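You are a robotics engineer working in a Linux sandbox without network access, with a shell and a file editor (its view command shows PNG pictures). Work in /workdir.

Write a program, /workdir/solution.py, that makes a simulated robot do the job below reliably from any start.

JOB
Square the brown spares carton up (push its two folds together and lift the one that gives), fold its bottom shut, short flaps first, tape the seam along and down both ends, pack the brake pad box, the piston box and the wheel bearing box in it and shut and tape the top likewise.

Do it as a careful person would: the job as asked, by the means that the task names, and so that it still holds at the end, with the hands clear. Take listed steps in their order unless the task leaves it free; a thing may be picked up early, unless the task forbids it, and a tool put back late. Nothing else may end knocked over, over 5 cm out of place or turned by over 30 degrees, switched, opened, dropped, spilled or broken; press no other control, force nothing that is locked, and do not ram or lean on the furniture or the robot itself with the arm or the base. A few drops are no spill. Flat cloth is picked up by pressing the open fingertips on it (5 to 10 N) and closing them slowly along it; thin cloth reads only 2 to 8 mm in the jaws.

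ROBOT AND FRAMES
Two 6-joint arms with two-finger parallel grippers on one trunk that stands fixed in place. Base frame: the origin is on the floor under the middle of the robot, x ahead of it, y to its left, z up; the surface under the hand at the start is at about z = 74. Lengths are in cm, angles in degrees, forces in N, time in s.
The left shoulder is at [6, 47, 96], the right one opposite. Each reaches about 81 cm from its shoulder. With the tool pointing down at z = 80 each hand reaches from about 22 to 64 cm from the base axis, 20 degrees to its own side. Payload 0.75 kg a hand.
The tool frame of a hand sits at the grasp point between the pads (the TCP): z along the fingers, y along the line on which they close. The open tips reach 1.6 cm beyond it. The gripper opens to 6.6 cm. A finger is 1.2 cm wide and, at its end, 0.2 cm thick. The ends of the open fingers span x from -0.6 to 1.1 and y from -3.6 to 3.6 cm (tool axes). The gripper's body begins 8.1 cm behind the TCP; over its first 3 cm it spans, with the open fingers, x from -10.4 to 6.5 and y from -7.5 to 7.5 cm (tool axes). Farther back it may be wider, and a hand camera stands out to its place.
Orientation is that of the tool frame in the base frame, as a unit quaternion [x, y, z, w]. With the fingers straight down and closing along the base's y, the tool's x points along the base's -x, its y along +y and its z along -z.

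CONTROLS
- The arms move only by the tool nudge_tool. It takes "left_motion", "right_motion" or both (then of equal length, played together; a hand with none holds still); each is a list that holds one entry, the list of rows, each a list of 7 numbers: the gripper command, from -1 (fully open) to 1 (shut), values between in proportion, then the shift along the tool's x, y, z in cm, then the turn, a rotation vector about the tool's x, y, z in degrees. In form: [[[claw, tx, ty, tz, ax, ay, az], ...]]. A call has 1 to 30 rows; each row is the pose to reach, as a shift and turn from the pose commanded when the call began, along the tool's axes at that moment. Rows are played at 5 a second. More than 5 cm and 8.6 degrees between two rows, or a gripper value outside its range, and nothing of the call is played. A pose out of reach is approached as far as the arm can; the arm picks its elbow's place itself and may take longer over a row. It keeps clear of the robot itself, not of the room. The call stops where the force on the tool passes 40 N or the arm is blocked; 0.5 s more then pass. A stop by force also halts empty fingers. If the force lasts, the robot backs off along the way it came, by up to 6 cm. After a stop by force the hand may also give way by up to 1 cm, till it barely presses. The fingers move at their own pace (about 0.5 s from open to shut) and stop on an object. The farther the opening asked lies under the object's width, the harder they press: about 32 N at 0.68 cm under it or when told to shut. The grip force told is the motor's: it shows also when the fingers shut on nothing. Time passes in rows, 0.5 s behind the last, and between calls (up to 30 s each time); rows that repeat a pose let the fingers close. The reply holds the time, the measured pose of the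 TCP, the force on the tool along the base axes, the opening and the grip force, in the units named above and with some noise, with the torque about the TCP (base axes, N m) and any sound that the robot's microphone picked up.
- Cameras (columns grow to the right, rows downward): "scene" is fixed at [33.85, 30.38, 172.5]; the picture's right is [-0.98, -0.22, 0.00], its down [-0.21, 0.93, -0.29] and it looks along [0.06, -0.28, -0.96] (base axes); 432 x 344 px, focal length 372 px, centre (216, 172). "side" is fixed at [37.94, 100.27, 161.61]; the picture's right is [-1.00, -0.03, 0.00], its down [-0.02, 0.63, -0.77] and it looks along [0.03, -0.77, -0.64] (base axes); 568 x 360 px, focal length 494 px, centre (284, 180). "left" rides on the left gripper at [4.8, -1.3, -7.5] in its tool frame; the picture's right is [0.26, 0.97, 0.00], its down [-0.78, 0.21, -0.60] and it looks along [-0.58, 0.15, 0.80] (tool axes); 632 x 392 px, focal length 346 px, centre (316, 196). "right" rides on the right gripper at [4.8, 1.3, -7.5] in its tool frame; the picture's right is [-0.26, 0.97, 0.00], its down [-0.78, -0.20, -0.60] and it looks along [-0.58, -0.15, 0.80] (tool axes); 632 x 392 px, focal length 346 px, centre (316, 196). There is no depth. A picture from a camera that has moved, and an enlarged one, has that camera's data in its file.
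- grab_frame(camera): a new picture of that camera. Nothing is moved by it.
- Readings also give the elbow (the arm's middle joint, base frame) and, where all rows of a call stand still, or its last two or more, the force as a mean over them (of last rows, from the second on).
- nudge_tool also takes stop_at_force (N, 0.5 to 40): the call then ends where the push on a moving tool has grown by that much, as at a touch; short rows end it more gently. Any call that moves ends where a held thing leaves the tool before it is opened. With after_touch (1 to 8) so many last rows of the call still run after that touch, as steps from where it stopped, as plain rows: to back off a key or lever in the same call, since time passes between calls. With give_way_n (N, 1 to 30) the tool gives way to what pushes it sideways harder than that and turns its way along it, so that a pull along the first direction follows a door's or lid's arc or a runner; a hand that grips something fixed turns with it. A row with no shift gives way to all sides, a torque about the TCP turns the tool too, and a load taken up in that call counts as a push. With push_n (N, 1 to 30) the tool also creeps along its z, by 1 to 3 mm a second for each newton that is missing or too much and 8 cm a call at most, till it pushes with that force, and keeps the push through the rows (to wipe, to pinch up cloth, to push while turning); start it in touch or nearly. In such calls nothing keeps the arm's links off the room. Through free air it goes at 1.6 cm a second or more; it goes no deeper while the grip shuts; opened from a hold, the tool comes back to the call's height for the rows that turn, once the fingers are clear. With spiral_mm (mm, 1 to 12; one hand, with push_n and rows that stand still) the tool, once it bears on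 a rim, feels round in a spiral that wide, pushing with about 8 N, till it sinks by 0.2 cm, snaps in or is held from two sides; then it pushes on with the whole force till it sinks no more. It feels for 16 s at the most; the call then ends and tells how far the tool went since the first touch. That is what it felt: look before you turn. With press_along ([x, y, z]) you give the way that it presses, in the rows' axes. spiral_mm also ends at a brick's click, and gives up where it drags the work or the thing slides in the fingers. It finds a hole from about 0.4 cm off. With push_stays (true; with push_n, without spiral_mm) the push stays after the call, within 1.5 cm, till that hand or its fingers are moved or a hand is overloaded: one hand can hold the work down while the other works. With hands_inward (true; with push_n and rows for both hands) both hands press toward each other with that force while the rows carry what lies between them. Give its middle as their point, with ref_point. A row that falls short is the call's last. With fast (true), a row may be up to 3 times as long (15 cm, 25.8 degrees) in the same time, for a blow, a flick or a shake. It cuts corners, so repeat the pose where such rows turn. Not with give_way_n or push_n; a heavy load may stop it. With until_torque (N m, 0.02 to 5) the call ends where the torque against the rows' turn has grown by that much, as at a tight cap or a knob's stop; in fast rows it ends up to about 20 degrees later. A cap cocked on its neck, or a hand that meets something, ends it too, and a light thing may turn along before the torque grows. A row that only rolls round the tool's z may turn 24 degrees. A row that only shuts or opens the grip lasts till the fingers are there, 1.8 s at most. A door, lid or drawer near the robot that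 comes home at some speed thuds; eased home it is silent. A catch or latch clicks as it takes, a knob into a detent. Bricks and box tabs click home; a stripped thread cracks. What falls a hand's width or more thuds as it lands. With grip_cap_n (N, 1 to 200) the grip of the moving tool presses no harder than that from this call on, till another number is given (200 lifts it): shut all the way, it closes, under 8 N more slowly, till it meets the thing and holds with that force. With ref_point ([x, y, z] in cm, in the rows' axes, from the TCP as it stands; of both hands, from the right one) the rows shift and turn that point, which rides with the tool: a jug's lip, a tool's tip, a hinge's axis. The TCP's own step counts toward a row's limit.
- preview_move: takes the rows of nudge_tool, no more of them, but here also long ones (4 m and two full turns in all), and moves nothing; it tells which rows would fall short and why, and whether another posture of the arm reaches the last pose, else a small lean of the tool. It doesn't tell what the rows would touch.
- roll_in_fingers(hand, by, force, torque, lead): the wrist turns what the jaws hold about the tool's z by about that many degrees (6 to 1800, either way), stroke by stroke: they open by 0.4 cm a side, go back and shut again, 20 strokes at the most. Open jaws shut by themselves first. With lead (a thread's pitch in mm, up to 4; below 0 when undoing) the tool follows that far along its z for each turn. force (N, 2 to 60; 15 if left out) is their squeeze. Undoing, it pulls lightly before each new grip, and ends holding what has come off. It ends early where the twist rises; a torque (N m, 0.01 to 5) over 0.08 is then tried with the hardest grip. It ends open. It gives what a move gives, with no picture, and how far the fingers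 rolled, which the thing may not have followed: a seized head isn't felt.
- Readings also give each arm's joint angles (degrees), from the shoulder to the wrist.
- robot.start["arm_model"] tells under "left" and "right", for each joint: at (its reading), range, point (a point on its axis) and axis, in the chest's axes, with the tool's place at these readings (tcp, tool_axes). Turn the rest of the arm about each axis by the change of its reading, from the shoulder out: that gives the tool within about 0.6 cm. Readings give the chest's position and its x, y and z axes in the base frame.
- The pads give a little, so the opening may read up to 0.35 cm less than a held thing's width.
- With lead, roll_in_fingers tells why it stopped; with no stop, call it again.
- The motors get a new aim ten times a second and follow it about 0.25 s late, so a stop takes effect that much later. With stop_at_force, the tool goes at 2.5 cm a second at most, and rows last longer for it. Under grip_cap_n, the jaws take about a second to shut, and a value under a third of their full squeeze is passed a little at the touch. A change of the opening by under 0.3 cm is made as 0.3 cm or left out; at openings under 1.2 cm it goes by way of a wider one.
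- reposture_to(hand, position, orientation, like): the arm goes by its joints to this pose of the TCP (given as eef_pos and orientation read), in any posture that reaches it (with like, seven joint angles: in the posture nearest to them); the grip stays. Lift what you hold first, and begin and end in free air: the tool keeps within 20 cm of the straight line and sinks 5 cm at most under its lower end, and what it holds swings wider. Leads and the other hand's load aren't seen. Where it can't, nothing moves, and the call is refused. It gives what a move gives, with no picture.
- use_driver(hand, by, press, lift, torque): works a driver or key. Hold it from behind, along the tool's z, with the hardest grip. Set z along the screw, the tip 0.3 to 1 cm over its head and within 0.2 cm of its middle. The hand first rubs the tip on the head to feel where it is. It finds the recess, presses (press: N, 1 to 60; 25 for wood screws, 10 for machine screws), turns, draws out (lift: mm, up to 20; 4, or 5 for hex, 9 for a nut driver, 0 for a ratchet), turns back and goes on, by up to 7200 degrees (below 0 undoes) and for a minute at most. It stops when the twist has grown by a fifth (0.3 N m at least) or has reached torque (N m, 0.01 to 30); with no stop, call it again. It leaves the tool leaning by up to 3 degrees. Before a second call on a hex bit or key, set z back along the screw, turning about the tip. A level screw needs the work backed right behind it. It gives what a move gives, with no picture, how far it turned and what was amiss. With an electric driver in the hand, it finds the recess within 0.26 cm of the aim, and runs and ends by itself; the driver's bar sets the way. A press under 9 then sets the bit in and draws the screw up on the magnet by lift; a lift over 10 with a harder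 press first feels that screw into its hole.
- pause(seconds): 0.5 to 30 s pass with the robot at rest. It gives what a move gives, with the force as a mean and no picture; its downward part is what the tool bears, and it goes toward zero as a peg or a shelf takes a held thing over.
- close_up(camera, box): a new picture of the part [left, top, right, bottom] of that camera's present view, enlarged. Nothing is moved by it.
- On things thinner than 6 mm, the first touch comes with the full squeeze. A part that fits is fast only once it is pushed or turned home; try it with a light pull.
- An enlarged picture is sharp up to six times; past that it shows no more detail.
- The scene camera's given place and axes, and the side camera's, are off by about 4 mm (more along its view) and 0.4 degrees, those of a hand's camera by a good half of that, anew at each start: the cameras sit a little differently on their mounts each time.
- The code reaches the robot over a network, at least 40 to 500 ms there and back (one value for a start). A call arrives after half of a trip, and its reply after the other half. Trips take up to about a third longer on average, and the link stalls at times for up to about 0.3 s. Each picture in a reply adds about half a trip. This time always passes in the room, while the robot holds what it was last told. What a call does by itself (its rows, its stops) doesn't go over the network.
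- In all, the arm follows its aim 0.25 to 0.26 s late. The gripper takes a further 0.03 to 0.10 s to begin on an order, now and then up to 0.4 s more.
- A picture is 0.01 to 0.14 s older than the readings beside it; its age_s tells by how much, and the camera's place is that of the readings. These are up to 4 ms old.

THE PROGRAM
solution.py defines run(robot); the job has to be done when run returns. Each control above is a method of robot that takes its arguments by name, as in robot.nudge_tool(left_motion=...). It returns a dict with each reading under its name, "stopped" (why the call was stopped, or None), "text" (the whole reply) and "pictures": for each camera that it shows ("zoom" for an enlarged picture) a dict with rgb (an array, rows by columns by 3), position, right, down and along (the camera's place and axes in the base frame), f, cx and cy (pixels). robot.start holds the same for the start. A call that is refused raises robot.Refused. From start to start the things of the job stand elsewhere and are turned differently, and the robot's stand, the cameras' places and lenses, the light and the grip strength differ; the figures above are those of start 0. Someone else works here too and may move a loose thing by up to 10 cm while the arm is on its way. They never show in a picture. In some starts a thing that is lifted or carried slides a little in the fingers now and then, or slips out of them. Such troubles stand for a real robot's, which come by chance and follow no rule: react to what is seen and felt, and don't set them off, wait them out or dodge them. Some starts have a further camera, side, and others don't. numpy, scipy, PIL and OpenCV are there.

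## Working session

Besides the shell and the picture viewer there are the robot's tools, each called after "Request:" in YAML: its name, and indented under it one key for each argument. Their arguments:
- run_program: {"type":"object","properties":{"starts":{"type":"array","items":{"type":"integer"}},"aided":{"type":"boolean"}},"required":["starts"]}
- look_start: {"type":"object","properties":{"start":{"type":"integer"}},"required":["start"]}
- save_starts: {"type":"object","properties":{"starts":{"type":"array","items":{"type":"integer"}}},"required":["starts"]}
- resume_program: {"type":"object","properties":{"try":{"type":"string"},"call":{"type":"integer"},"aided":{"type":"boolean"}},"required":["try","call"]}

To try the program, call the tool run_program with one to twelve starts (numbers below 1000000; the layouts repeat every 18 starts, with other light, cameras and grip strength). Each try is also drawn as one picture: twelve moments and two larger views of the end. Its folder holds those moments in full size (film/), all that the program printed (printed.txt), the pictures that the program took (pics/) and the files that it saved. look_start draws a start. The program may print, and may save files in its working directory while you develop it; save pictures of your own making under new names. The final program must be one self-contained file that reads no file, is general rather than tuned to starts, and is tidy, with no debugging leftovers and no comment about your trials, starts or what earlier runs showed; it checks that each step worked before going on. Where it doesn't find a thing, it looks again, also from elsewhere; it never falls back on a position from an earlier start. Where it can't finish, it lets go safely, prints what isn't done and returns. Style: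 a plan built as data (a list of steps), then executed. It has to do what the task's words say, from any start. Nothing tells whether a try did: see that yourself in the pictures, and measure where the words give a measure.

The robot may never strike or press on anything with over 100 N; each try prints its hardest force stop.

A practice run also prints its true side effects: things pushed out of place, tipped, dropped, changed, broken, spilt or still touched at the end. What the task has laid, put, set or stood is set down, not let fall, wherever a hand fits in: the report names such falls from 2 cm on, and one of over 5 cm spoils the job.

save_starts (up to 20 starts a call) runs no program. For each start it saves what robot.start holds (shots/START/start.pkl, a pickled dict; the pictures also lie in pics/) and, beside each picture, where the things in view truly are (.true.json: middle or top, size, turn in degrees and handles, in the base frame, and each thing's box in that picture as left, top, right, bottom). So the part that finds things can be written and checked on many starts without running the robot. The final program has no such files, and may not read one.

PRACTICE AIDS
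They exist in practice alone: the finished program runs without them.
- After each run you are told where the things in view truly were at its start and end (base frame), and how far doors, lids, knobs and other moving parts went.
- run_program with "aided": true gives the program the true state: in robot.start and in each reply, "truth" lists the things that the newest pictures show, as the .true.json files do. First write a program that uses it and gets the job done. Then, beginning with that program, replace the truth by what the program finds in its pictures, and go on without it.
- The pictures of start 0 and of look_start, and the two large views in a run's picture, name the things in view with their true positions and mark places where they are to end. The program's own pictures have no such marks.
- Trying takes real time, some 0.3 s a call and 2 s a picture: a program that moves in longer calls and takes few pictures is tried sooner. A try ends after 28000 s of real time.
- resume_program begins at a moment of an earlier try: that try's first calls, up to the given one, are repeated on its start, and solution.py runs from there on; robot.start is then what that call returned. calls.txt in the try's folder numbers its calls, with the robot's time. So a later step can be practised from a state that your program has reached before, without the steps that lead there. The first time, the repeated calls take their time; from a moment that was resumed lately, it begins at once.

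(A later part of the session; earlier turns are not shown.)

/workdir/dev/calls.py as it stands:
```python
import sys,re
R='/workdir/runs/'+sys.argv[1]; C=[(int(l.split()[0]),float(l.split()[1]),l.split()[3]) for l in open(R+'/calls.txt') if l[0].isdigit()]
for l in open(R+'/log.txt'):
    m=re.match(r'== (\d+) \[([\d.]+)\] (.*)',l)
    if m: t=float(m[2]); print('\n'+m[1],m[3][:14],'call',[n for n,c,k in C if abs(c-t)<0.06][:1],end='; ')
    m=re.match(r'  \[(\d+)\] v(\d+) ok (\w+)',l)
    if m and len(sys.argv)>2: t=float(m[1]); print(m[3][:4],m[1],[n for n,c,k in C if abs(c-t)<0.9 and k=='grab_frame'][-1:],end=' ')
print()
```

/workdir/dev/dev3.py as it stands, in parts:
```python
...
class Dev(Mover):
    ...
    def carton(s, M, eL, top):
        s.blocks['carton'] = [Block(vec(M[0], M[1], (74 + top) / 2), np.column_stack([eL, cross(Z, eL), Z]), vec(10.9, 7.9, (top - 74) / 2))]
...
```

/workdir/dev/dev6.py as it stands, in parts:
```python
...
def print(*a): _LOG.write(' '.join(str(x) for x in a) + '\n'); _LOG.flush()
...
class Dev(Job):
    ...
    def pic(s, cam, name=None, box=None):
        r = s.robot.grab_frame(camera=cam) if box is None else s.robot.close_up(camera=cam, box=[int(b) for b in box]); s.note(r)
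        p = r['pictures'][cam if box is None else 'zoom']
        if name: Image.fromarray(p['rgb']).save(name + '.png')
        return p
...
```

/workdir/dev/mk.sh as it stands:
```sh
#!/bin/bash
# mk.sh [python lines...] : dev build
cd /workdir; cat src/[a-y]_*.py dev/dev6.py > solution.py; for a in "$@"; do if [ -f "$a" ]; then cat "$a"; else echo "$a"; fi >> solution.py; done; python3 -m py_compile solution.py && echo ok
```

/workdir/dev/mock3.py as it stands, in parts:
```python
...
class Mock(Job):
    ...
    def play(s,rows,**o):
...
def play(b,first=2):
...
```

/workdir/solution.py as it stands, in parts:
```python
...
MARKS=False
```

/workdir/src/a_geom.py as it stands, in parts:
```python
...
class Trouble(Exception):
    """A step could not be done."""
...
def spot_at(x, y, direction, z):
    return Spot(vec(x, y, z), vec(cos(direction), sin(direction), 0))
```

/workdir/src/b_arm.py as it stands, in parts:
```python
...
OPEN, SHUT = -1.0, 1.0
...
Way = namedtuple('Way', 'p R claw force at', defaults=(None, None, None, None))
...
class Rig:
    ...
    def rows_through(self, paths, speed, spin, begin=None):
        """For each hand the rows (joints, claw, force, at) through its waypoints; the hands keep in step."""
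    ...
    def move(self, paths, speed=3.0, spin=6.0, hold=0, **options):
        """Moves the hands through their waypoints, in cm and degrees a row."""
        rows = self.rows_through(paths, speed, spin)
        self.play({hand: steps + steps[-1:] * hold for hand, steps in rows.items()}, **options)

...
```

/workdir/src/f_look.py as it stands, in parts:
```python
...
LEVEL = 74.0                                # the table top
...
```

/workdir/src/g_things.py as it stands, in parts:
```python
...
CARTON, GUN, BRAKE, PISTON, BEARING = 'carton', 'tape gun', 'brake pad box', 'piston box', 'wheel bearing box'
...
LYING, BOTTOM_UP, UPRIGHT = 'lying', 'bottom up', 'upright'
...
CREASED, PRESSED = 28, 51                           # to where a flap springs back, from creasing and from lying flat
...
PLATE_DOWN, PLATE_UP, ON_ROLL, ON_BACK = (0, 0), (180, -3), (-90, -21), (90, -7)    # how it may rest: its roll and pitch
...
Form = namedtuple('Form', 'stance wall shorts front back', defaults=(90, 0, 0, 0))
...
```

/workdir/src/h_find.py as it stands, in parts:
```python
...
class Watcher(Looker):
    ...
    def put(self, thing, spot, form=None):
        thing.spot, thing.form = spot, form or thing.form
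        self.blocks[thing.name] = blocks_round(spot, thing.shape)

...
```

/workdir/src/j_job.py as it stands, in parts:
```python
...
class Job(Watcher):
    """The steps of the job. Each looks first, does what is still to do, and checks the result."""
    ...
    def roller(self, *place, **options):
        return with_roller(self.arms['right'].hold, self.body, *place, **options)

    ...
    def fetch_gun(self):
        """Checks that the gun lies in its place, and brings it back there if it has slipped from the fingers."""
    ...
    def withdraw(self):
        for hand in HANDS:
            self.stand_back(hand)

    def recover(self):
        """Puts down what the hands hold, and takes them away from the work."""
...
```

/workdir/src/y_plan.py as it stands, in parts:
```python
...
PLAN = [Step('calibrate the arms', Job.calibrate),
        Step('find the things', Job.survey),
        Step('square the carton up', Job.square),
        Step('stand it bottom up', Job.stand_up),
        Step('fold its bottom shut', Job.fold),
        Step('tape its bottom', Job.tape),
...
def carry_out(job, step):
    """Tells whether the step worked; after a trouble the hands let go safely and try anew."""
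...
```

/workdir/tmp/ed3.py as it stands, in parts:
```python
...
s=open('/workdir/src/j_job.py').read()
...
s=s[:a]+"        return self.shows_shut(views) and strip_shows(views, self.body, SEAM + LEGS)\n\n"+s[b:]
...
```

```bash
cd /workdir && cat src/b_arm.py src/c_room.py
```

```text
# --------------------------------------------------------------------------- arms
HANDS = ('left', 'right')
SIDES = {'left': 1, 'right': -1}
OTHER = {'left': 'right', 'right': 'left'}
SHOULDERS = {hand: vec(6, 47 * side, 96) for hand, side in SIDES.items()}
OPEN, SHUT = -1.0, 1.0
TIP = vec(0.5, 0, 1.7)                      # middle of the shut fingertips, in tool axes
LIMITS = vec((-175, 175), (-104, 70), (20, 178), (-175, 175), (-105, 126), (-175, 175))
UPPER_ARM, FOREARM, WRIST = vec(6, 0, 30), 30.0, 20.0
SAG = vec(0, 0.16, 0.145, 0.7, 0.2, 0)      # degrees that each joint gives per N m of the arm's weight
GIVE = vec(0.9, 0.38, 0.29, 0.72, 0.45, 3)  # degrees that each joint gives per N m from outside
STICK = vec(0.16, 0.22, 0.43, 0.16, 0.22, 0.08)
STICK_PER_LOAD = vec(0, 0.085, 0, 0, 0, 0)

# A waypoint: the point `at` of the tool goes to p, with the tool's axes R, pressing there with `force`.
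Way = namedtuple('Way', 'p R claw force at', defaults=(None, None, None, None))


class Arm:
    """Kinematics of one arm, and the commands that bring its soft joints to a true pose."""

    def __init__(self, name):
        self.name, self.shoulder, self.side = name, SHOULDERS[name], SIDES[name]
        self.offset = np.zeros(6)           # true joint angles less the readings
        self.shift = np.zeros(3)            # true place of the shoulder less the given one
        self.mount = np.zeros(6)            # the hand camera's error on its mount: turn and shift
        self.white = np.ones(3)             # the colour in which that camera shows the table
        self.lean = np.zeros(6)             # the side from which each joint's friction was taken up
        self.trim = np.zeros(6)
        self.force = np.zeros(3)
        self.at = np.zeros(3)
        self.hold = None                    # what is held, and how
        self.load = None                    # the mass that the hand bears, and its middle in tool axes
        self.claw = OPEN
        self.read = self.aim = self.sent = None

    def links(self, q):
        """Joint axes, points on them, the TCP and the tool's axes."""
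        s = -self.side
        waist = about_z(s * q[0])
        shoulder = self.shoulder + self.shift
        elbow = shoulder + waist @ about_y(q[1]) @ UPPER_ARM
        fore = waist @ about_y(q[1] + q[2])
        wrist = elbow + FOREARM * fore[:, 2]
        rolled = fore @ about_z(s * q[3])
        R = rolled @ about_y(q[4]) @ about_z(s * q[5])
        axes = np.array([s * Z, waist[:, 1], waist[:, 1], s * fore[:, 2], rolled[:, 1], s * R[:, 2]])
        points = np.array([shoulder, shoulder, elbow, wrist, wrist, wrist])
        return axes, points, wrist + WRIST * R[:, 2], R

    def pose_of(self, q):
        return self.links(q)[2:]

    def postures(self, p, R):
        """The joint angles that reach a pose, whatever their limits."""
        s = -self.side
        w = p - WRIST * R[:, 2] - self.shoulder - self.shift
        a, d = np.linalg.norm(UPPER_ARM), np.linalg.norm(w)
        if not 5 < d < a + FOREARM - 0.01:
            return []
        crank = math.degrees(math.atan2(UPPER_ARM[0], UPPER_ARM[2]))
        bend = math.degrees(math.acos((d * d - a * a - FOREARM ** 2) / (2 * a * FOREARM)))
        rise = math.degrees(math.atan2(math.hypot(w[0], w[1]), w[2])
                            - math.acos((d * d + a * a - FOREARM ** 2) / (2 * a * d)))
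        M = (about_z(heading(w)) @ about_y(rise + bend)).T @ R
        pitch = math.degrees(math.acos(min(1.0, max(-1.0, M[2, 2]))))
        return [vec(s * heading(w), rise - crank, bend + crank, s * heading(k * M[:, 2]), k * pitch,
                    s * heading((-k * M[2, 0], k * M[2, 1]))) for k in (1, -1)]

    def nearest(self, p, R, q):
        options = [q + wrap(other - q) for other in self.postures(p, R)]
        return min(options, key=lambda other: np.abs(other - q).sum()) if options else None

    def room(self, q):
        """Degrees left before the nearest joint limit."""
        q = q - self.offset
        return min(np.min(q - LIMITS[:, 0]), np.min(LIMITS[:, 1] - q))

    @property
    def joints(self):
        return self.read + self.offset

    @property
    def pose(self):
        return self.pose_of(self.joints)

    def point(self, at):
        p, R = self.pose
        return p + R @ at

    def command_for(self, q, lean, force, at):
        """The pose to command so that the arm comes to rest at the true joint angles q."""
        axes, points, p, R = self.links(q)

        def torques(place, push):
            return np.einsum('ij,ij->i', axes, np.cross(place - points, push)) / 100

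        elbow, wrist = points[2], points[3]
        weight = np.zeros(6)
        for joints, mass, middle in ((2, 0.8, 0.3 * self.shoulder + 0.7 * elbow), (3, 0.73, 0.4 * elbow + 0.6 * wrist),
                                     (5, 0.12, wrist + 4 * R[:, 2]), (6, 0.6, wrist + R @ vec(-1, 0, 9.5))):
            weight[:joints] += torques(middle, -9.81 * mass * Z)[:joints]
        outside = torques(p + R @ at, -force)
        if self.load:
            outside += torques(p + R @ self.load[1], -9.81 * self.load[0] * Z)
        stick = STICK + STICK_PER_LOAD * np.abs(weight + outside)
        p, R = self.pose_of(q - self.offset - SAG * weight - GIVE * outside + lean * stick + self.trim)
        return p - self.shift, R


class Rig:
    """Both arms: turns waypoints into calls and keeps the books on what was commanded."""

    def __init__(self, robot):
        self.robot, self.heard = robot, ''
        self.arms = {hand: Arm(hand) for hand in HANDS}
        self.take(robot.start)
        for arm in self.arms.values():
            self.resync(arm)

    def take(self, reply):
        self.reply = reply
        self.heard += str(reply.get('heard') or '')
        for hand, arm in self.arms.items():
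            angles = reply[hand + '_joint angles']
            rough = vec(*angles[:2], *angles[3:])
            p, R = self.read_pose(hand)
            exact = arm.nearest(p + arm.shift, R, rough)
            arm.read = exact if exact is not None and np.abs(exact - rough).max() < 0.6 else rough
        return reply

    def read_pose(self, hand):
        return vec(*self.reply[hand + '_eef_pos']), Rotation.from_quat(self.reply[hand + '_orientation']).as_matrix()

    def resync(self, arm):
        arm.sent, arm.aim = self.read_pose(arm.name), arm.joints
        arm.trim, arm.lean, arm.force = np.zeros(6), np.zeros(6), np.zeros(3)

    def astray(self, hand):
        """How far a hand's working point stands from where it was sent."""
        arm = self.arms[hand]
        p, R = arm.pose_of(arm.aim)
        return arm.point(arm.at) - p - R @ arm.at

    def width(self, hand):
        return self.reply[hand + '_gripper_width']

    def rows_through(self, paths, speed, spin, begin=None):
        """For each hand the rows (joints, claw, force, at) through its waypoints; the hands keep in step."""
        rows = {hand: [] for hand in paths}
        now = {hand: (arm.aim if begin is None else begin, arm.claw, arm.force, arm.at)
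               for hand, arm in self.arms.items() if hand in paths}
        for leg in range(max(map(len, paths.values()))):
            legs, count = {}, 1
            for hand, ways in paths.items():
                way = ways[leg] if leg < len(ways) else Way(None, force=now[hand][2], at=now[hand][3])
                at = np.zeros(3) if way.at is None else way.at
                p, R = self.arms[hand].pose_of(now[hand][0])
                start = p + R @ at
                shift = np.zeros(3) if way.p is None else way.p - start
                twist = np.zeros(3) if way.R is None else turn_of(way.R @ R.T)
                travel = np.linalg.norm(shift) + np.linalg.norm(at) * math.radians(np.linalg.norm(twist))
                count = max(count, math.ceil(travel / speed), math.ceil(np.linalg.norm(twist) / spin))
                legs[hand] = way, at, start, R, shift, twist
            for hand, (way, at, start, R, shift, twist) in legs.items():
                arm, (q, claw, force, _) = self.arms[hand], now[hand]
                claw = claw if way.claw is None else way.claw
                goal = np.zeros(3) if way.force is None else way.force
                for k in np.arange(1, count + 1) / count:
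                    axes = turn_by(k * twist) @ R
                    q = arm.nearest(start + k * shift - axes @ at, axes, q)
                    if q is None or arm.room(q) < 1.5:
                        raise NoRoom(f'the {hand} arm cannot reach {np.round(start + k * shift)}')
                    rows[hand].append((q, claw, force + k * (goal - force), at))
                now[hand] = rows[hand][-1]
        return rows

    def move(self, paths, speed=3.0, spin=6.0, hold=0, **options):
        """Moves the hands through their waypoints, in cm and degrees a row."""
        rows = self.rows_through(paths, speed, spin)
        self.play({hand: steps + steps[-1:] * hold for hand, steps in rows.items()}, **options)

    def glide(self, hand, goals, step=4.0):
        """Turns the joints evenly from goal to goal, which is safe where the wrist passes through straight."""
        arm, rows = self.arms[hand], []
        q = arm.aim
        for goal in np.atleast_2d(goals):
            count = max(1, math.ceil(np.abs(goal - q).max() / step))
            rows += [(q + k / count * (goal - q), arm.claw, np.zeros(3), np.zeros(3)) for k in range(1, count + 1)]
            q = goal
        self.play({hand: rows})

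    def play(self, rows, **options):
        poses = {}
        for hand, steps in rows.items():
            arm, poses[hand] = self.arms[hand], []
            for q, claw, force, at in steps:
                arm.lean = np.clip(arm.lean + (q - arm.aim) / 0.08, -1, 1)
                arm.aim, arm.claw, arm.force, arm.at = q, claw, force, at
                poses[hand].append((*arm.command_for(q, arm.lean, force, at), claw))
        self.send(poses, **options)

    def send(self, poses, **options):
        """Sends commanded poses, split where a step would be too long for one row."""
        steps, last = [], {hand: self.arms[hand].sent for hand in poses}
        for row in zip(*poses.values()):
            goal = dict(zip(poses, row))
            twist = {hand: turn_of(goal[hand][1] @ last[hand][1].T) for hand in goal}
            count = math.ceil(max(max(np.linalg.norm(goal[hand][0] - last[hand][0]) / 4.8,
                                      np.linalg.norm(twist[hand]) / 8.3, 0.1) for hand in goal))
            for k in np.arange(1, count + 1) / count:
                steps.append({hand: (last[hand][0] + k * (p - last[hand][0]), turn_by(k * twist[hand]) @ last[hand][1], claw)
                              for hand, (p, _, claw) in goal.items()})
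            last = goal
        for first in range(0, len(steps), 30):
            batch, motion = steps[first:first + 30], {}
            for hand in poses:
                p0, R0 = self.arms[hand].sent
                motion[hand + '_motion'] = [[[float(v) for v in (claw, *R0.T @ (p - p0), *turn_of(R0.T @ R))]
                                             for p, R, claw in (step[hand] for step in batch)]]
                self.arms[hand].sent = batch[-1][hand][:2]
            reply = self.take(self.robot.nudge_tool(**motion, **options))
            if 'thing left' in str(reply['stopped']) and not any(self.arms[hand].hold for hand in poses):
                return self.go_on(steps[first + int(re.search(r'row (\d+)', reply['text'])[1]) - 1:], options)
            if reply['stopped'] or 'out of reach' in reply['text']:
                for hand in HANDS if reply['stopped'] else poses:
                    self.resync(self.arms[hand])
                raise Trouble(reply['stopped']) if reply['stopped'] else FellShort('a move was out of reach')

    def go_on(self, steps, options):
        """Takes up a move that was stopped because something that both fingers merely touched has left them."""
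        poses = {hand: [step.get(hand, (*arm.sent, arm.claw)) for step in steps] for hand, arm in self.arms.items()}
        for hand, arm in self.arms.items():
            arm.sent = self.read_pose(hand)
        self.send(poses, **options)

    def settle(self, *hands, within=0.15, tries=3):
        """Trims the commands of hands in free air until they stand where they were sent."""
        for _ in range(tries):
            rows = {}
            for hand in hands:
                arm = self.arms[hand]
                if np.linalg.norm(self.astray(hand)) > within:
                    miss = arm.aim - arm.joints
                    onward = miss * arm.lean > 0
                    arm.trim = arm.trim + np.where(onward, 0.8, 0.5) * miss
                    arm.lean = np.where(np.abs(miss) > 0.1, np.sign(miss), arm.lean)
                    rows[hand] = [(arm.aim, arm.claw, arm.force, arm.at)]
            if not rows:
                return
            self.play(rows)

    def swing(self, hand, q):
        """Takes an arm by its joints to the true joint angles q."""
        arm = self.arms[hand]
        arm.trim, arm.force, arm.at = np.zeros(6), np.zeros(3), np.zeros(3)
        arm.lean = np.clip((q - arm.aim) / 0.08, -1, 1)
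        p, R = arm.command_for(q, arm.lean, arm.force, arm.at)
        like = [float(v) for v in (*q[:2], 0, *q[2:])]
        reply = self.take(self.robot.reposture_to(hand=hand, position=p.tolist(), like=like,
                                                  orientation=Rotation.from_matrix(R).as_quat().tolist()))
        arm.sent, arm.aim = (p, R), q
        if reply['stopped'] or np.abs(arm.joints - q).max() > 8:
            self.resync(arm)
            raise Trouble(f'the {hand} arm did not reach its posture')


# --------------------------------------------------------------------------- keeping clear
Block = namedtuple('Block', 'middle axes half')
CORNERS = vec(*[(x, y, z) for x in (-1, 1) for y in (-1, 1) for z in (-1, 1)])
HAND_BALLS = vec(*[(0, y, -8.4, 2.3) for y in (-5.6, -2.8, 0, 2.8, 5.6)], (5, -1.5, -8, 1.8), (5, 1.5, -8, 1.8),
                 (-8.8, 0, -11.2, 3.2), (-5.5, 0, -11.5, 3), (0, 0, -12, 3.5), (0, 0, -16, 3.5), (0, 0, -20, 3.7))
FINGER_BALLS = vec((0.5, 0.1, 1.2, 0.55), (0.3, 0.4, -0.3, 1.0), (0.1, 0.9, -2.2, 1.6), (0, 1.3, -4.8, 2.4))
JOINT_COST = vec(1, 1, 0.8, 0.4, 0.5, 0.3)


def hulls_of(blocks, more=0):
    return [middle + CORNERS * (half + more) @ axes.T for middle, axes, half in blocks]


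def claw_for(gap):
    return 1 - gap / 3.3


def balls_of(arm, q, claw):
    """Middles and radii of balls that cover the hand, what it holds and the forearm."""
    _, points, p, R = arm.links(q)
    finger = FINGER_BALLS + (0, 1.65 * (1 - claw), 0, 0)
    balls = np.vstack([finger, finger * (1, -1, 1, 1), HAND_BALLS, *([arm.hold.balls] if arm.hold else [])])
    fore = points[2] + np.linspace(0, 0.85, 6)[:, None] * (points[3] - points[2])
    return np.vstack([p + balls[:, :3] @ R.T, fore]), np.r_[balls[:, 3], [3.6] * 6]


def between(these, those):
    """The gap between two sets of balls."""
    return (np.linalg.norm(these[0][:, None] - those[0], axis=2) - these[1][:, None] - those[1]).min()


class Mover(Rig):
    """Moves the arms round the things in the room."""

    def __init__(self, robot):
        super().__init__(robot)
        self.blocks = {'table': [Block(vec(50, 0, 44), np.eye(3), vec(80, 150, 30))],
                       'platform': [Block(vec(-3, 0, 63), np.eye(3), vec(22, 90, 20.5))]}
        self.dice = np.random.default_rng(0)

    def gauge(self, hand, skip=(), claw=None):
        """A function that tells how far an arm, at given joint angles, is from everything else."""
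        arm, other = self.arms[hand], self.arms[OTHER[hand]]
        middle, axes, half = map(np.array, zip(*[block for name, blocks in self.blocks.items() if name not in skip
                                                 for block in blocks]))
        others = balls_of(other, other.aim, other.claw)

        def clearance(q):
            points, radii = balls_of(arm, q, arm.claw if claw is None else claw)
            out = np.abs((points - middle[:, None]) @ axes) - half[:, None]
            gap = (np.linalg.norm(np.maximum(out, 0), axis=2) + np.minimum(out.max(2), 0) - radii).min()
            return gap if other.name in skip else min(gap, between((points, radii), others) - 1)
        return clearance

    def route(self, hand, goal, margin=2.0):
        """Joint angles to pass on a free way to the goal."""
        arm, clearance = self.arms[hand], self.gauge(hand)
        ends = [(q, clearance(q)) for q in (arm.aim, goal)]

        def free(q):
            need = min(margin, *(gap - 0.15 + 0.08 * np.abs((q - end) * JOINT_COST).max() for end, gap in ends))
            return clearance(q) > need

        def free_between(a, b):
            count = math.ceil(np.abs((b - a) * JOINT_COST).max() / 1.2) + 1
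            return all(free(a + k / count * (b - a)) for k in self.dice.permutation(count))

        nodes = [arm.aim, goal]
        for q in (arm.aim, goal):
            p, R = arm.pose_of(q)
            for back, up in ((0, 5), (0, 12), (0, 22), (5, 0), (5, 10)):
                near = arm.nearest(p - back * R[:, 2] + up * Z, R, q)
                if near is not None and arm.room(near) > 3 and free(near):
                    nodes.append(near)
        blocked, known = set(), set()
        for spread in (15, 25, 35, 50):
            for share in self.dice.random(60):
                q = arm.aim + share * (goal - arm.aim) + spread * self.dice.normal(size=6) - vec(0, 15, 0, 0, 0, 0)
                if arm.room(q) > 5 and arm.links(q)[1][3, 0] > 14 and free(q):
                    nodes.append(q)
            cost = 8 + np.linalg.norm((np.array(nodes)[:, None] - nodes) * JOINT_COST, axis=2)
            while True:
                for a, b in blocked:
                    cost[a, b] = cost[b, a] = 0
                before, path = dijkstra(cost, indices=0, return_predecessors=True)[1], [1]
                while path[-1] > 0:
                    path.append(before[path[-1]])
                if path[-1] < 0:
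                    break
                for a, b in zip(path, path[1:]):
                    if (a, b) not in known:
                        (known if free_between(nodes[a], nodes[b]) else blocked).add((a, b))
                    if (a, b) in blocked:
                        break
                else:
                    return [nodes[k] for k in path[-2::-1]]
        raise NoRoom(f'no free way for the {hand} arm')

    def travel(self, hand, goal, claw=None):
        """Takes an arm through free air to the given joint angles."""
        arm = self.arms[hand]
        arm.claw = arm.claw if claw is None else claw
        for _ in range(3):
            with suppress(FellShort):
                self.glide(hand, self.route(hand, goal), 3.0 if arm.hold else 5.0)
                if np.abs(arm.joints - goal).max() < 8:
                    return
            self.resync(arm)
        raise Trouble(f'the {hand} arm did not reach its posture')

    def posture_for(self, hand, ways, skip=(), room=0):
        """The joint angles at the first waypoint from which the arm gets best through all of them."""
        arm, first, options = self.arms[hand], ways[0], []
        clearance = self.gauge(hand, (*skip, *HANDS), first.claw)
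        for q in arm.postures(first.p - (0 if first.at is None else first.R @ first.at), first.R):
            try:
                path = np.array([q] + [row[0] for row in self.rows_through({hand: ways}, 2, 6, q)[hand]])
            except NoRoom:
                continue
            left, jump = min(map(arm.room, path)), np.abs(np.diff(path, axis=0)).max()
            if left > room and jump < 25 and min(map(clearance, path)) > -0.5:
                options.append((np.abs((q - arm.aim) * JOINT_COST).sum() + 30 * (max(0, 12 - left) + max(0, jump - 12)), q))
        if not options:
            raise NoRoom(f'the {hand} arm has no room at {np.round(first.p)}')
        return min(options, key=lambda option: option[0])[1]

    def can(self, hand, ways, *skip, room=3):
        with suppress(NoRoom):
            return self.posture_for(hand, ways, skip, room) is not None
        return False

    def get_ready(self, paths, *skip):
        """Takes each hand to its first waypoint, in a posture that suits the rest."""
        goals = {hand: self.posture_for(hand, ways, skip) for hand, ways in paths.items()}
        self.make_way(*next(iter(goals.items())))
        for hand, ways in paths.items():
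            self.travel(hand, goals[hand], ways[0].claw)
        self.settle(*paths)

    def make_way(self, hand, goal):
        """Draws the other hand back if it is idle and near the given joint angles of this one."""
        arm, other = self.arms[hand], self.arms[OTHER[hand]]
        if not other.force.any() and between(balls_of(arm, goal, OPEN), balls_of(other, other.aim, other.claw)) < 8:
            self.stand_back(other.name)

    def stand_back(self, hand):
        self.travel(hand, self.posture_for(hand, [Way(vec(32, 30 * SIDES[hand], 104), leaning(X, 15))]))
```

```bash
cd /workdir && cat > dev/t_gun1.py <<'E'
FROM='138_start100'
def main(b):
    b.gun.form = PLATE_DOWN; b.gun_home = spot_at(39.5, -64.6, -1.3, LEVEL)
    b.put(b.gun, spot_at(45, -50, 0, LEVEL), PLATE_DOWN)
    b.put(b.carton, b.carton.spot, Form(UPRIGHT, 90, 85, PRESSED, PRESSED))
    for attempt in range(3):
        try:
            if attempt: b.recover()
            b.fetch_gun(); print('fetched'); break
        except (Trouble, b.robot.Refused) as e: print('Trouble', e)
    b.withdraw(); b.pic('scene', 'end')
E
bash dev/mk.sh dev/t_gun1.py; sed -n 275,285p src/j_job.py
```

```text
ok

    # ------------------------------------------------------------------ taping
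    def tape(self):
        """Lays one strip up one end, along the seam and down the other end."""
        self.see(self.carton)
        if self.gun_home:
            self.fetch_gun()
        if self.carton.form.back == 90 and self.tape_shows():
            return
        self.see(self.gun)
        self.clear_work_place()
```

Request:
resume_program:
  try: "138_start100"
  call: 550
  aided: true

```text
start 100: the program ran to its end; ended at 1270 s after 28 calls; force stops 0; side effects: none; picture: runs/139_start100/film.png
truly, at the start (base frame, cm): brown spares carton middle [39.7, -25.9, 74.2], turned -86.0 degrees; brake pad box middle [46.7, 5.0, 75.5], turned 10.0 degrees; brown spares carton inside top [35.3, -26.2, 81.8], turned -86.0 degrees; piston box middle [33.7, -2.1, 76.6], turned -34.0 degrees; wheel bearing box middle [60.3, -7.5, 75.4], turned -89.0 degrees; brown spares carton back wall middle [40.9, -40.8, 75.1], turned to 178.0 degrees (shut 90.0, open 0.0); brown spares carton back bottom flap middle [32.0, -41.5, 75.1], turned to 0.0 degrees (shut 90.0, open 0.0); brown spares carton right wall middle [41.1, -43.9, 74.4], turned to 2.0 degrees (shut 90.0, open 0.0); brown spares carton back top flap middle [49.7, -40.2, 75.1], turned to 0.0 degrees (shut 90.0, open 0.0); brown spares carton right bottom flap middle [32.6, -44.5, 74.4], turned to -0.0 degrees (shut 90.0, open 0.0); brown spares carton right top flap middle [49.6, -43.2, 74.4], turned to -0.0 degrees (shut 90.0, open 0.0); brown spares carton left wall middle [39.5, -22.9, 74.8], turned to 2.0 degrees (shut 90.0, open 0.0); brown spares carton front bottom flap middle [30.9, -26.6, 74.2], turned to 0.0 degrees (shut 90.0, open 0.0); brown spares carton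 front top flap middle [48.6, -25.2, 74.2], turned to 0.0 degrees (shut 90.0, open 0.0); brown spares carton left bottom flap middle [31.0, -23.5, 74.8], turned to 0.0 degrees (shut 90.0, open 0.0); brown spares carton left top flap middle [48.0, -22.2, 74.8], turned to 0.0 degrees (shut 90.0, open 0.0)
truly, at the end (base frame, cm): brown spares carton middle [46.8, -17.4, 79.2], turned -101.0 degrees; brake pad box middle [41.2, -12.1, 76.2], turned 25.0 degrees; brown spares carton inside top [39.3, -16.0, 74.8], turned -101.0 degrees; piston box middle [40.8, -21.3, 77.3], turned -51.0 degrees; wheel bearing box middle [42.0, -12.3, 79.1], turned -154.0 degrees; brown spares carton right top flap middle [37.3, -26.4, 87.7], turned to 1.4 degrees (shut 90.0, open 0.0); brown spares carton back top flap middle [31.6, -14.5, 88.1], turned to -1.3 degrees (shut 90.0, open 0.0); brown spares carton front top flap middle [46.8, -17.4, 88.1], turned to -0.1 degrees (shut 90.0, open 0.0); brown spares carton right wall middle [37.3, -26.5, 79.2], turned to 90.0 degrees (shut 90.0, open 0.0); brown spares carton back wall middle [31.7, -14.5, 79.2], turned to 90.0 degrees (shut 90.0, open 0.0); brown spares carton left top flap middle [41.2, -5.5, 87.7], turned to 1.2 degrees (shut 90.0, open 0.0); brown spares carton back bottom flap middle [35.4, -15.2, 74.2], turned to 90.1 degrees (shut 90.0, open 0.0); brown spares carton front bottom flap middle [43.0, -16.7, 74.2], turned to 90.1 degrees (shut 90.0, open 0.0); brown spares carton left wall middle [41.2, -5.5, 79.2], turned to 90.0 degrees (shut 90.0, open 0.0); brown spares carton left bottom flap middle [40.5, -9.2, 74.5], turned to 89.8 degrees (shut 90.0, open 0.0)
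truly, parts that move: brown spares carton back wall turns from 90 (shut) to 0 (open) degrees: 178 at the start, 45 to 178 on the way, 90 at the end; brown spares carton back bottom flap turns from 90 (shut) to 0 (open) degrees: 0 at the start, 0 to 90.4 on the way, 90.1 at the end; brown spares carton right wall turns from 90 (shut) to 0 (open) degrees: 2 at the start, 2 to 135 on the way, 90 at the end; brown spares carton back top flap turns from 90 (shut) to 0 (open) degrees: 0 at the start, -5.4 to 3.3 on the way, -1.3 at the end; brown spares carton right bottom flap turns from 90 (shut) to 0 (open) degrees: -0 at the start, -0 to 109.4 on the way, 89.8 at the end; brown spares carton right top flap turns from 90 (shut) to 0 (open) degrees: -0 at the start, -0 to 9.4 on the way, 1.4 at the end; brown spares carton left wall turns from 90 (shut) to 0 (open) degrees: 2 at the start, 2 to 135 on the way, 90 at the end; brown spares carton front bottom flap turns from 90 (shut) to 0 (open) degrees: 0 at the start, 0 to 90.3 on the way, 90.1 at the end
```

```bash
cd /workdir && cut -c1-220 runs/139_start100/log.txt; ls runs/139_start100
```

```text
resumed 1219.6 1219.5
  [1223] v119 NO tape g  (49.0 -9.4 39.1) err(-5.10 31.13 -61.94) mis 1.000 firm 0
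  [1223] v119 NO tape g (180, -3) (52.2 -53.9 108.3) err(-1.90 -13.41 7.27) mis 0.141 firm 188
  [1223] v119 NO tape g (-90, -21) (51.6 -49.9 82.5) err(-2.46 -9.44 -18.51) mis 0.352 firm 80
  [1223] v119 NO tape g (180, -3) (37.1 -54.9 36.9) err(-17.04 -14.42 -64.11) mis 0.363 firm 64
  [1223] v119 NO tape g (180, -3) (38.7 -47.0 -3.1) err(-15.38 -6.45 75.86) mis 0.267 firm 45
  [1223] v119 NO tape g (-90, -21) (60.9 -64.5 132.8) err(6.78 -24.03 31.76) mis 0.242 firm 245
  [1223] v119 NO tape g (180, -3) (18.7 -34.6 -13.1) err(-35.38 5.86 65.94) mis 1.000 firm 0
  [1223] v119 NO tape g (180, -3) (21.1 -42.2 4.1) err(-32.99 -1.72 83.06) mis 1.000 firm 0
  [1228] v120 NO tape g (180, -3) (23.5 -19.4 -60.7) err(-30.99 21.02 19.26) mis 0.003 firm 0
  [1228] v120 NO tape g (180, -3) (52.2 -54.1 107.2) err(-2.26 -13.69 7.15) mis 0.127 firm 150
  [1228] v120 ok tape g (180, -3) (54.5 -40.1 -79.6) err(-0.00 0.33 0.35) mis 0.005 firm 406
  [1232] v121 confirm tape g 6/11615 err(-0.10 0.33 0.35)
  [1240.3] lifted roller(39.9 31.0 -0.4) slant -28 C(39.2 -15.9 79.2) y-101 W(90) b(90 90 90 90) t(1 1 0 -1) |l e(-0.3 0.6 2.7) F(1 0 0) |r e(0.2 0.1 0.2) F(-8 0 -7)
  [1247] v122 hold tape g (0.2 1.1 1.3 -0.7 -0.0) mis 0.008 w 2.16 err(-0.8 0.3 0.6) piv 110.3 true 110.1
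  [1261] v123 ok tape g  (39.3 -64.6 -1.7) err(0.05 0.35 -0.68) mis 0.024 firm 517
fetched
real 41 clock 1270.4
calls.txt
end.png
film
film.png
log.txt
m01lifted.png
pics
printed.txt
solution.py
state.pkl
v119locar.jpg
v120locar.jpg
v121confr.jpg
v122see_r.jpg
v123locar.jpg
views2.pkl
```

View /workdir/runs/139_start100/film.png

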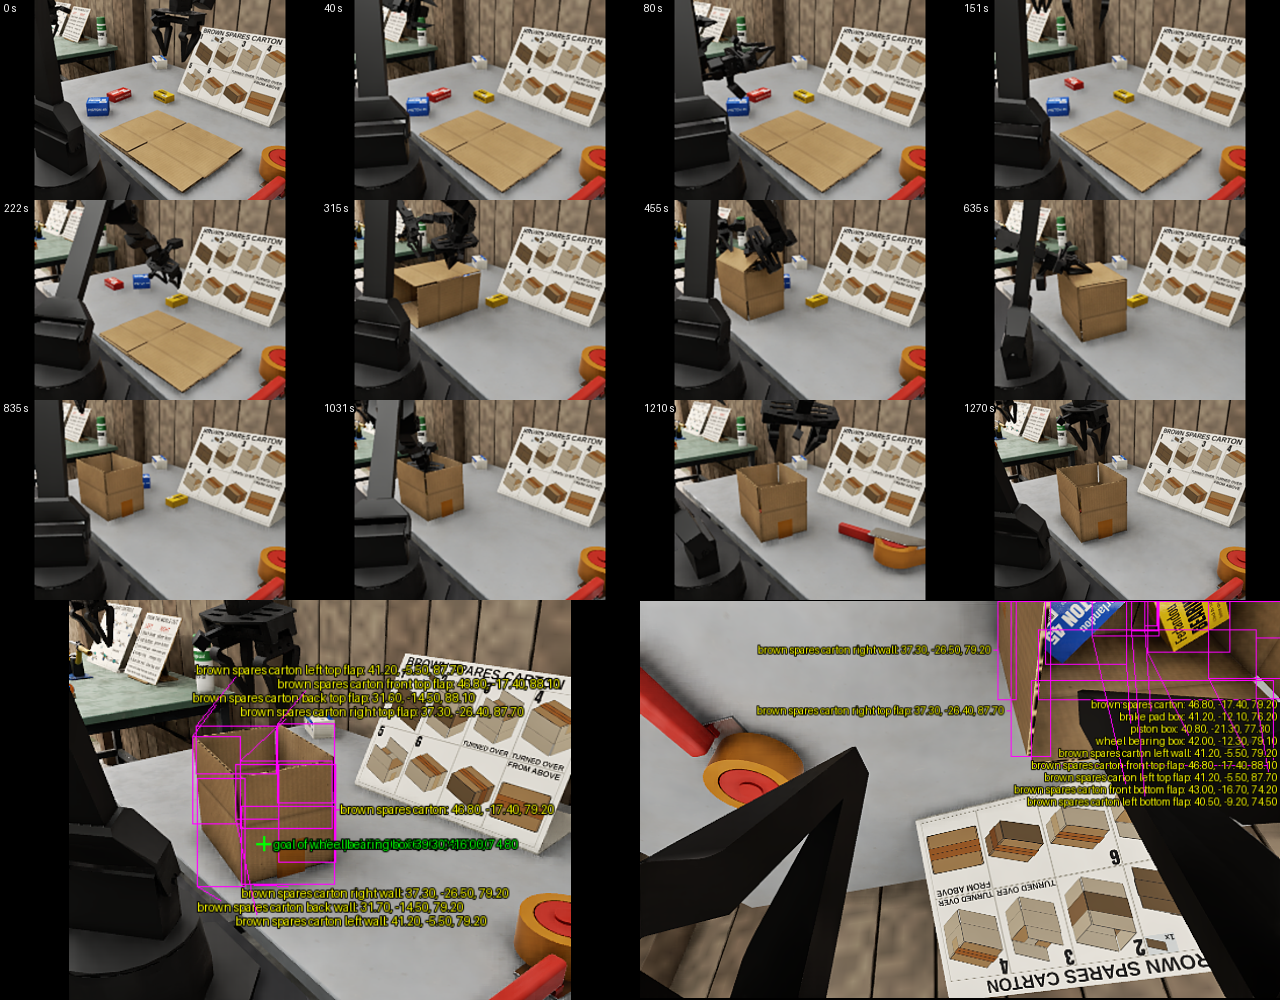

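```bash
cd /workdir && for r in 138_start110 138_start111 138_start112; do python3 dev/calls.py $r x | grep "^5\|^11"; done; grep -l "thing left" runs/*/log.txt | xargs grep -H "tape its.*thing left" | cut -c1-140
cat > dev/t_gun2.py <<'E'
DROP = 0.5
class Dev(Dev):
    dropped = False
    def start_strip(s):
        if s.dropped: raise SystemError('again at the strip')
        s.dropped = True; roller = s.roller
        ways = [roller(26, 0, 20, across=7), roller(15, 3, 35, across=9), roller(0, 3, 45, across=11), roller(-14, 3, 45, across=9), roller(-15.5, 2, 38)]
        rows = s.rows_through({'right': ways}, 3, 6)['right']; k = max(1, int(DROP * len(rows))); print('drop at row', k, 'of', len(rows))
        s.play({'right': rows[:k] + [(q, -0.4, f, a) for q, c, f, a in rows[k:k + 1] * 4]})
        s.move({'right': [Way(None, claw=SHUT)]}, hold=3); s.pic('scene', 'dropped'); print('gun', s.truth.get(GUN))
        raise Trouble('practice drop')
def main(b):
    step = PLAN[b.stepno]; b.gun.form = PLATE_DOWN; b.put(b.gun, b.gun.spot); b.gun_home = None
    try: print('result', carry_out(b, step))
    except SystemError as e: print(e)
    b.pic('scene', 'end')
E
```

```text
5 tape its botto call [208]; cart 564 [227] cart 603 [246] cart 756 [304] 
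11 tape its top call [458]; tape 1165 [462] cart 1211 [481] cart 1247 [497] cart 1396 [556] 
5 tape its botto call [231]; cart 614 [250] cart 650 [267] cart 803 [324] 
11 tape its top call [472]; tape 1210 [478] cart 1254 [495] cart 1288 [511] cart 1434 [565] 
5 tape its botto call [213]; cart 519 [233] cart 551 [250] cart 693 [308] 
11 tape its top call [450]; tape 1034 [454] cart 1073 [472] cart 1104 [489] cart 1234 [539] 
runs/119_start19/log.txt:Trouble at "tape its top": stopped in row 9 (right hand): the held thing left the tool; the commanded pose is now t
runs/119_start24/log.txt:Trouble at "tape its top": stopped in row 6 (right hand): the held thing left the tool; the commanded pose is now t
runs/138_start100/log.txt:Trouble at "tape its top": stopped in row 9 (right hand): the held thing left the tool; the commanded pose is now 
```

```bash
cd /workdir && for r in 119_start19 119_start24; do grep -B3 -A1 "tape its.*thing left" runs/$r/log.txt | cut -c1-330; done
cat > dev/t_gun2.py <<'E'
FROM='138_start112'; MARKS=False
DROPS = [0.1, 0.25, 0.4, 0.6, 0.8]
class Dev(Dev):
    def start_strip(s):
        if not DROPS: raise SystemError('again at the strip')
        roller = s.roller; DROP = DROPS.pop(0)
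        ways = [roller(26, 0, 20, across=7), roller(15, 3, 35, across=9), roller(0, 3, 45, across=11), roller(-14, 3, 45, across=9), roller(-15.5, 2, 38)]
        rows = s.rows_through({'right': ways}, 3, 6)['right']; k = max(1, int(DROP * len(rows))); print('DROP at row', k, 'of', len(rows))
        s.play({'right': rows[:k] + [(q, -0.4, f, a) for q, c, f, a in rows[k:k + 1] * 4]})
        s.move({'right': [Way(None, claw=SHUT)]}, hold=3); s.pic('scene', f'dropped{len(DROPS)}'); print('gun', s.truth.get(GUN))
        raise Trouble('practice drop')
    def convinces(s, thing, form, fits):
        return super().convinces(thing, form, fits) if Job.convinces(s, thing, form, fits) else False
def main(b):
    step = PLAN[b.stepno]; b.gun.form = PLATE_DOWN; b.put(b.gun, b.gun.spot); b.gun_home = None
    try: print('result', carry_out(b, step))
    except SystemError as e: print(e)
    b.pic('scene', 'end')
E
bash dev/mk.sh dev/t_gun2.py
```

```text
  [1266.7] shut C(39.2 -15.8 79.2) y-100 W(90) b(90 90 90 90) t(90 90 90 90) |l e(-0.7 -0.7 0.1) F(4 -12 21)
  [1273] v105 confirm tape g 601/37362 err(0.42 0.38 -0.12)
   >> 1280.0 ['stopped in row 9 (right hand)=the held thing left the tool; the commanded pose is now the ', 'l(-1 0 3)(-0.0 0.0 -0.0)(73 61 0 51 -75 40 -89)(38.5 -16.1 85.2)', 'r(2 0 0)(0.0 0.1 -0.0)(4 10 0 117 -3 36 5)(46.6 -45.1 87.4)']
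Trouble at "tape its top": stopped in row 9 (right hand): the held thing left the tool; the commanded pose is now the measured one
  [1314] v109 ok carton (90 85 51 51) (39.5 -15.6 -100.2) err(0.27 0.28 -0.20) mis 0.008 firm 2945 next (90 85 51 90) -829 W(90) b(90 90 90 90) t(87 87 52 52)
  [1371.2] shut C(39.2 -15.6 79.2) y-101 W(90) b(90 90 90 90) t(90 90 90 89) |l e(0.2 -0.0 -0.2) F(1 -1 20)
  [1378] v150 confirm tape g 153/37694 err(-0.40 0.18 -1.04)
   >> 1384.3 ['stopped in row 6 (right hand)=the held thing left the tool; the commanded pose is now the ', 'l(0 1 3)(-0.0 -0.1 -0.0)(72 60 0 53 -76 38 -86)(38.7 -15.9 85.7)', 'r(-1 0 0)(-0.0 -0.0 -0.0)(-25 19 0 109 6 40 -28)(46.0 -64.4 84.7)']
Trouble at "tape its top": stopped in row 6 (right hand): the held thing left the tool; the commanded pose is now the measured one
  [1408] v154 ok carton (90 85 51 51) (38.8 -15.6 -100.6) err(-0.33 0.03 0.38) mis 0.013 firm 2490 next (90 85 51 90) -598 W(90) b(90 90 90 90) t(87 87 52 52)
ok
```

Request:
resume_program:
  try: "138_start112"
  call: 213
  aided: true

```text
start 112: the program ran to its end; ended at 896 s after 279 calls; force stops 0; side effects: none; picture: runs/140_start112/film.png
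truly, at the start (base frame, cm): brown spares carton middle [40.5, -6.9, 74.2], turned -85.0 degrees; brake pad box middle [35.1, 12.4, 75.5], turned 23.0 degrees; brown spares carton inside top [36.0, -7.3, 81.8], turned -85.0 degrees; piston box middle [50.8, 12.8, 76.6], turned 3.0 degrees; wheel bearing box middle [61.9, 7.5, 75.4], turned 135.0 degrees; brown spares carton back wall middle [41.7, -21.8, 75.1], turned to 178.0 degrees (shut 90.0, open 0.0); brown spares carton back bottom flap middle [32.9, -22.6, 75.1], turned to 0.0 degrees (shut 90.0, open 0.0); brown spares carton back top flap middle [50.6, -21.1, 75.1], turned to 0.0 degrees (shut 90.0, open 0.0); brown spares carton front bottom flap middle [31.6, -7.6, 74.2], turned to 0.0 degrees (shut 90.0, open 0.0); brown spares carton left wall middle [40.2, -3.9, 74.8], turned to 2.0 degrees (shut 90.0, open 0.0); brown spares carton left bottom flap middle [31.7, -4.6, 74.8], turned to 0.0 degrees (shut 90.0, open 0.0); brown spares carton front top flap middle [49.3, -6.1, 74.2], turned to 0.0 degrees (shut 90.0, open 0.0); brown spares carton left top flap middle [48.7, -3.2, 74.8], turned to 0.0 degrees (shut 90.0, open 0.0)
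truly, at the end (base frame, cm): brown spares carton middle [32.7, 0.9, 86.6], turned -90.0 degrees; brake pad box middle [36.0, 32.5, 75.5], turned 1.0 degrees; brown spares carton inside top [40.4, 1.0, 91.1], turned -90.0 degrees; piston box middle [53.8, 18.7, 76.6], turned -29.0 degrees; wheel bearing box middle [63.9, 22.3, 75.4], turned 121.0 degrees; brown spares carton front bottom flap middle [35.7, 1.0, 94.1], turned to 51.5 degrees (shut 90.0, open 0.0); brown spares carton left bottom flap middle [40.4, 7.9, 91.5], turned to 87.1 degrees (shut 90.0, open 0.0); brown spares carton back bottom flap middle [45.1, 1.0, 94.1], turned to 51.7 degrees (shut 90.0, open 0.0); red tape gun middle [60.0, -52.3, 76.7], turned -113.0 degrees; brown spares carton left wall middle [40.4, 11.7, 86.6], turned to 89.9 degrees (shut 90.0, open 0.0); brown spares carton right bottom flap middle [40.5, -5.9, 91.5], turned to 87.1 degrees (shut 90.0, open 0.0); brown spares carton back wall middle [48.1, 1.0, 86.6], turned to 90.1 degrees (shut 90.0, open 0.0); brown spares carton left top flap middle [40.4, 11.7, 78.2], turned to 0.0 degrees (shut 90.0, open 0.0); brown spares carton front top flap middle [32.8, 0.9, 77.8], turned to 0.6 degrees (shut 90.0, open 0.0); leaflet middle [79.5, -32.8, 87.3], turned -99.0 degrees
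truly, parts that move: brown spares carton back wall turns from 90 (shut) to 0 (open) degrees: 178 at the start, 45.4 to 178 on the way, 90.1 at the end; brown spares carton back bottom flap turns from 90 (shut) to 0 (open) degrees: 0 at the start, 0 to 90.4 on the way, 51.7 at the end; brown spares carton back top flap turns from 90 (shut) to 0 (open) degrees: 0 at the start, -1.7 to 1.7 on the way, 0.8 at the end; brown spares carton front bottom flap turns from 90 (shut) to 0 (open) degrees: 0 at the start, 0 to 90.3 on the way, 51.5 at the end; brown spares carton left wall turns from 90 (shut) to 0 (open) degrees: 2 at the start, 2 to 134.6 on the way, 89.9 at the end; brown spares carton left bottom flap turns from 90 (shut) to 0 (open) degrees: 0 at the start, 0 to 112.2 on the way, 87.1 at the end; brown spares carton front top flap turns from 90 (shut) to 0 (open) degrees: 0 at the start, -0.2 to 2.9 on the way, 0.6 at the end; brown spares carton left top flap turns from 90 (shut) to 0 (open) degrees: 0 at the start, 0 to 0 on the way, 0 at the end
```

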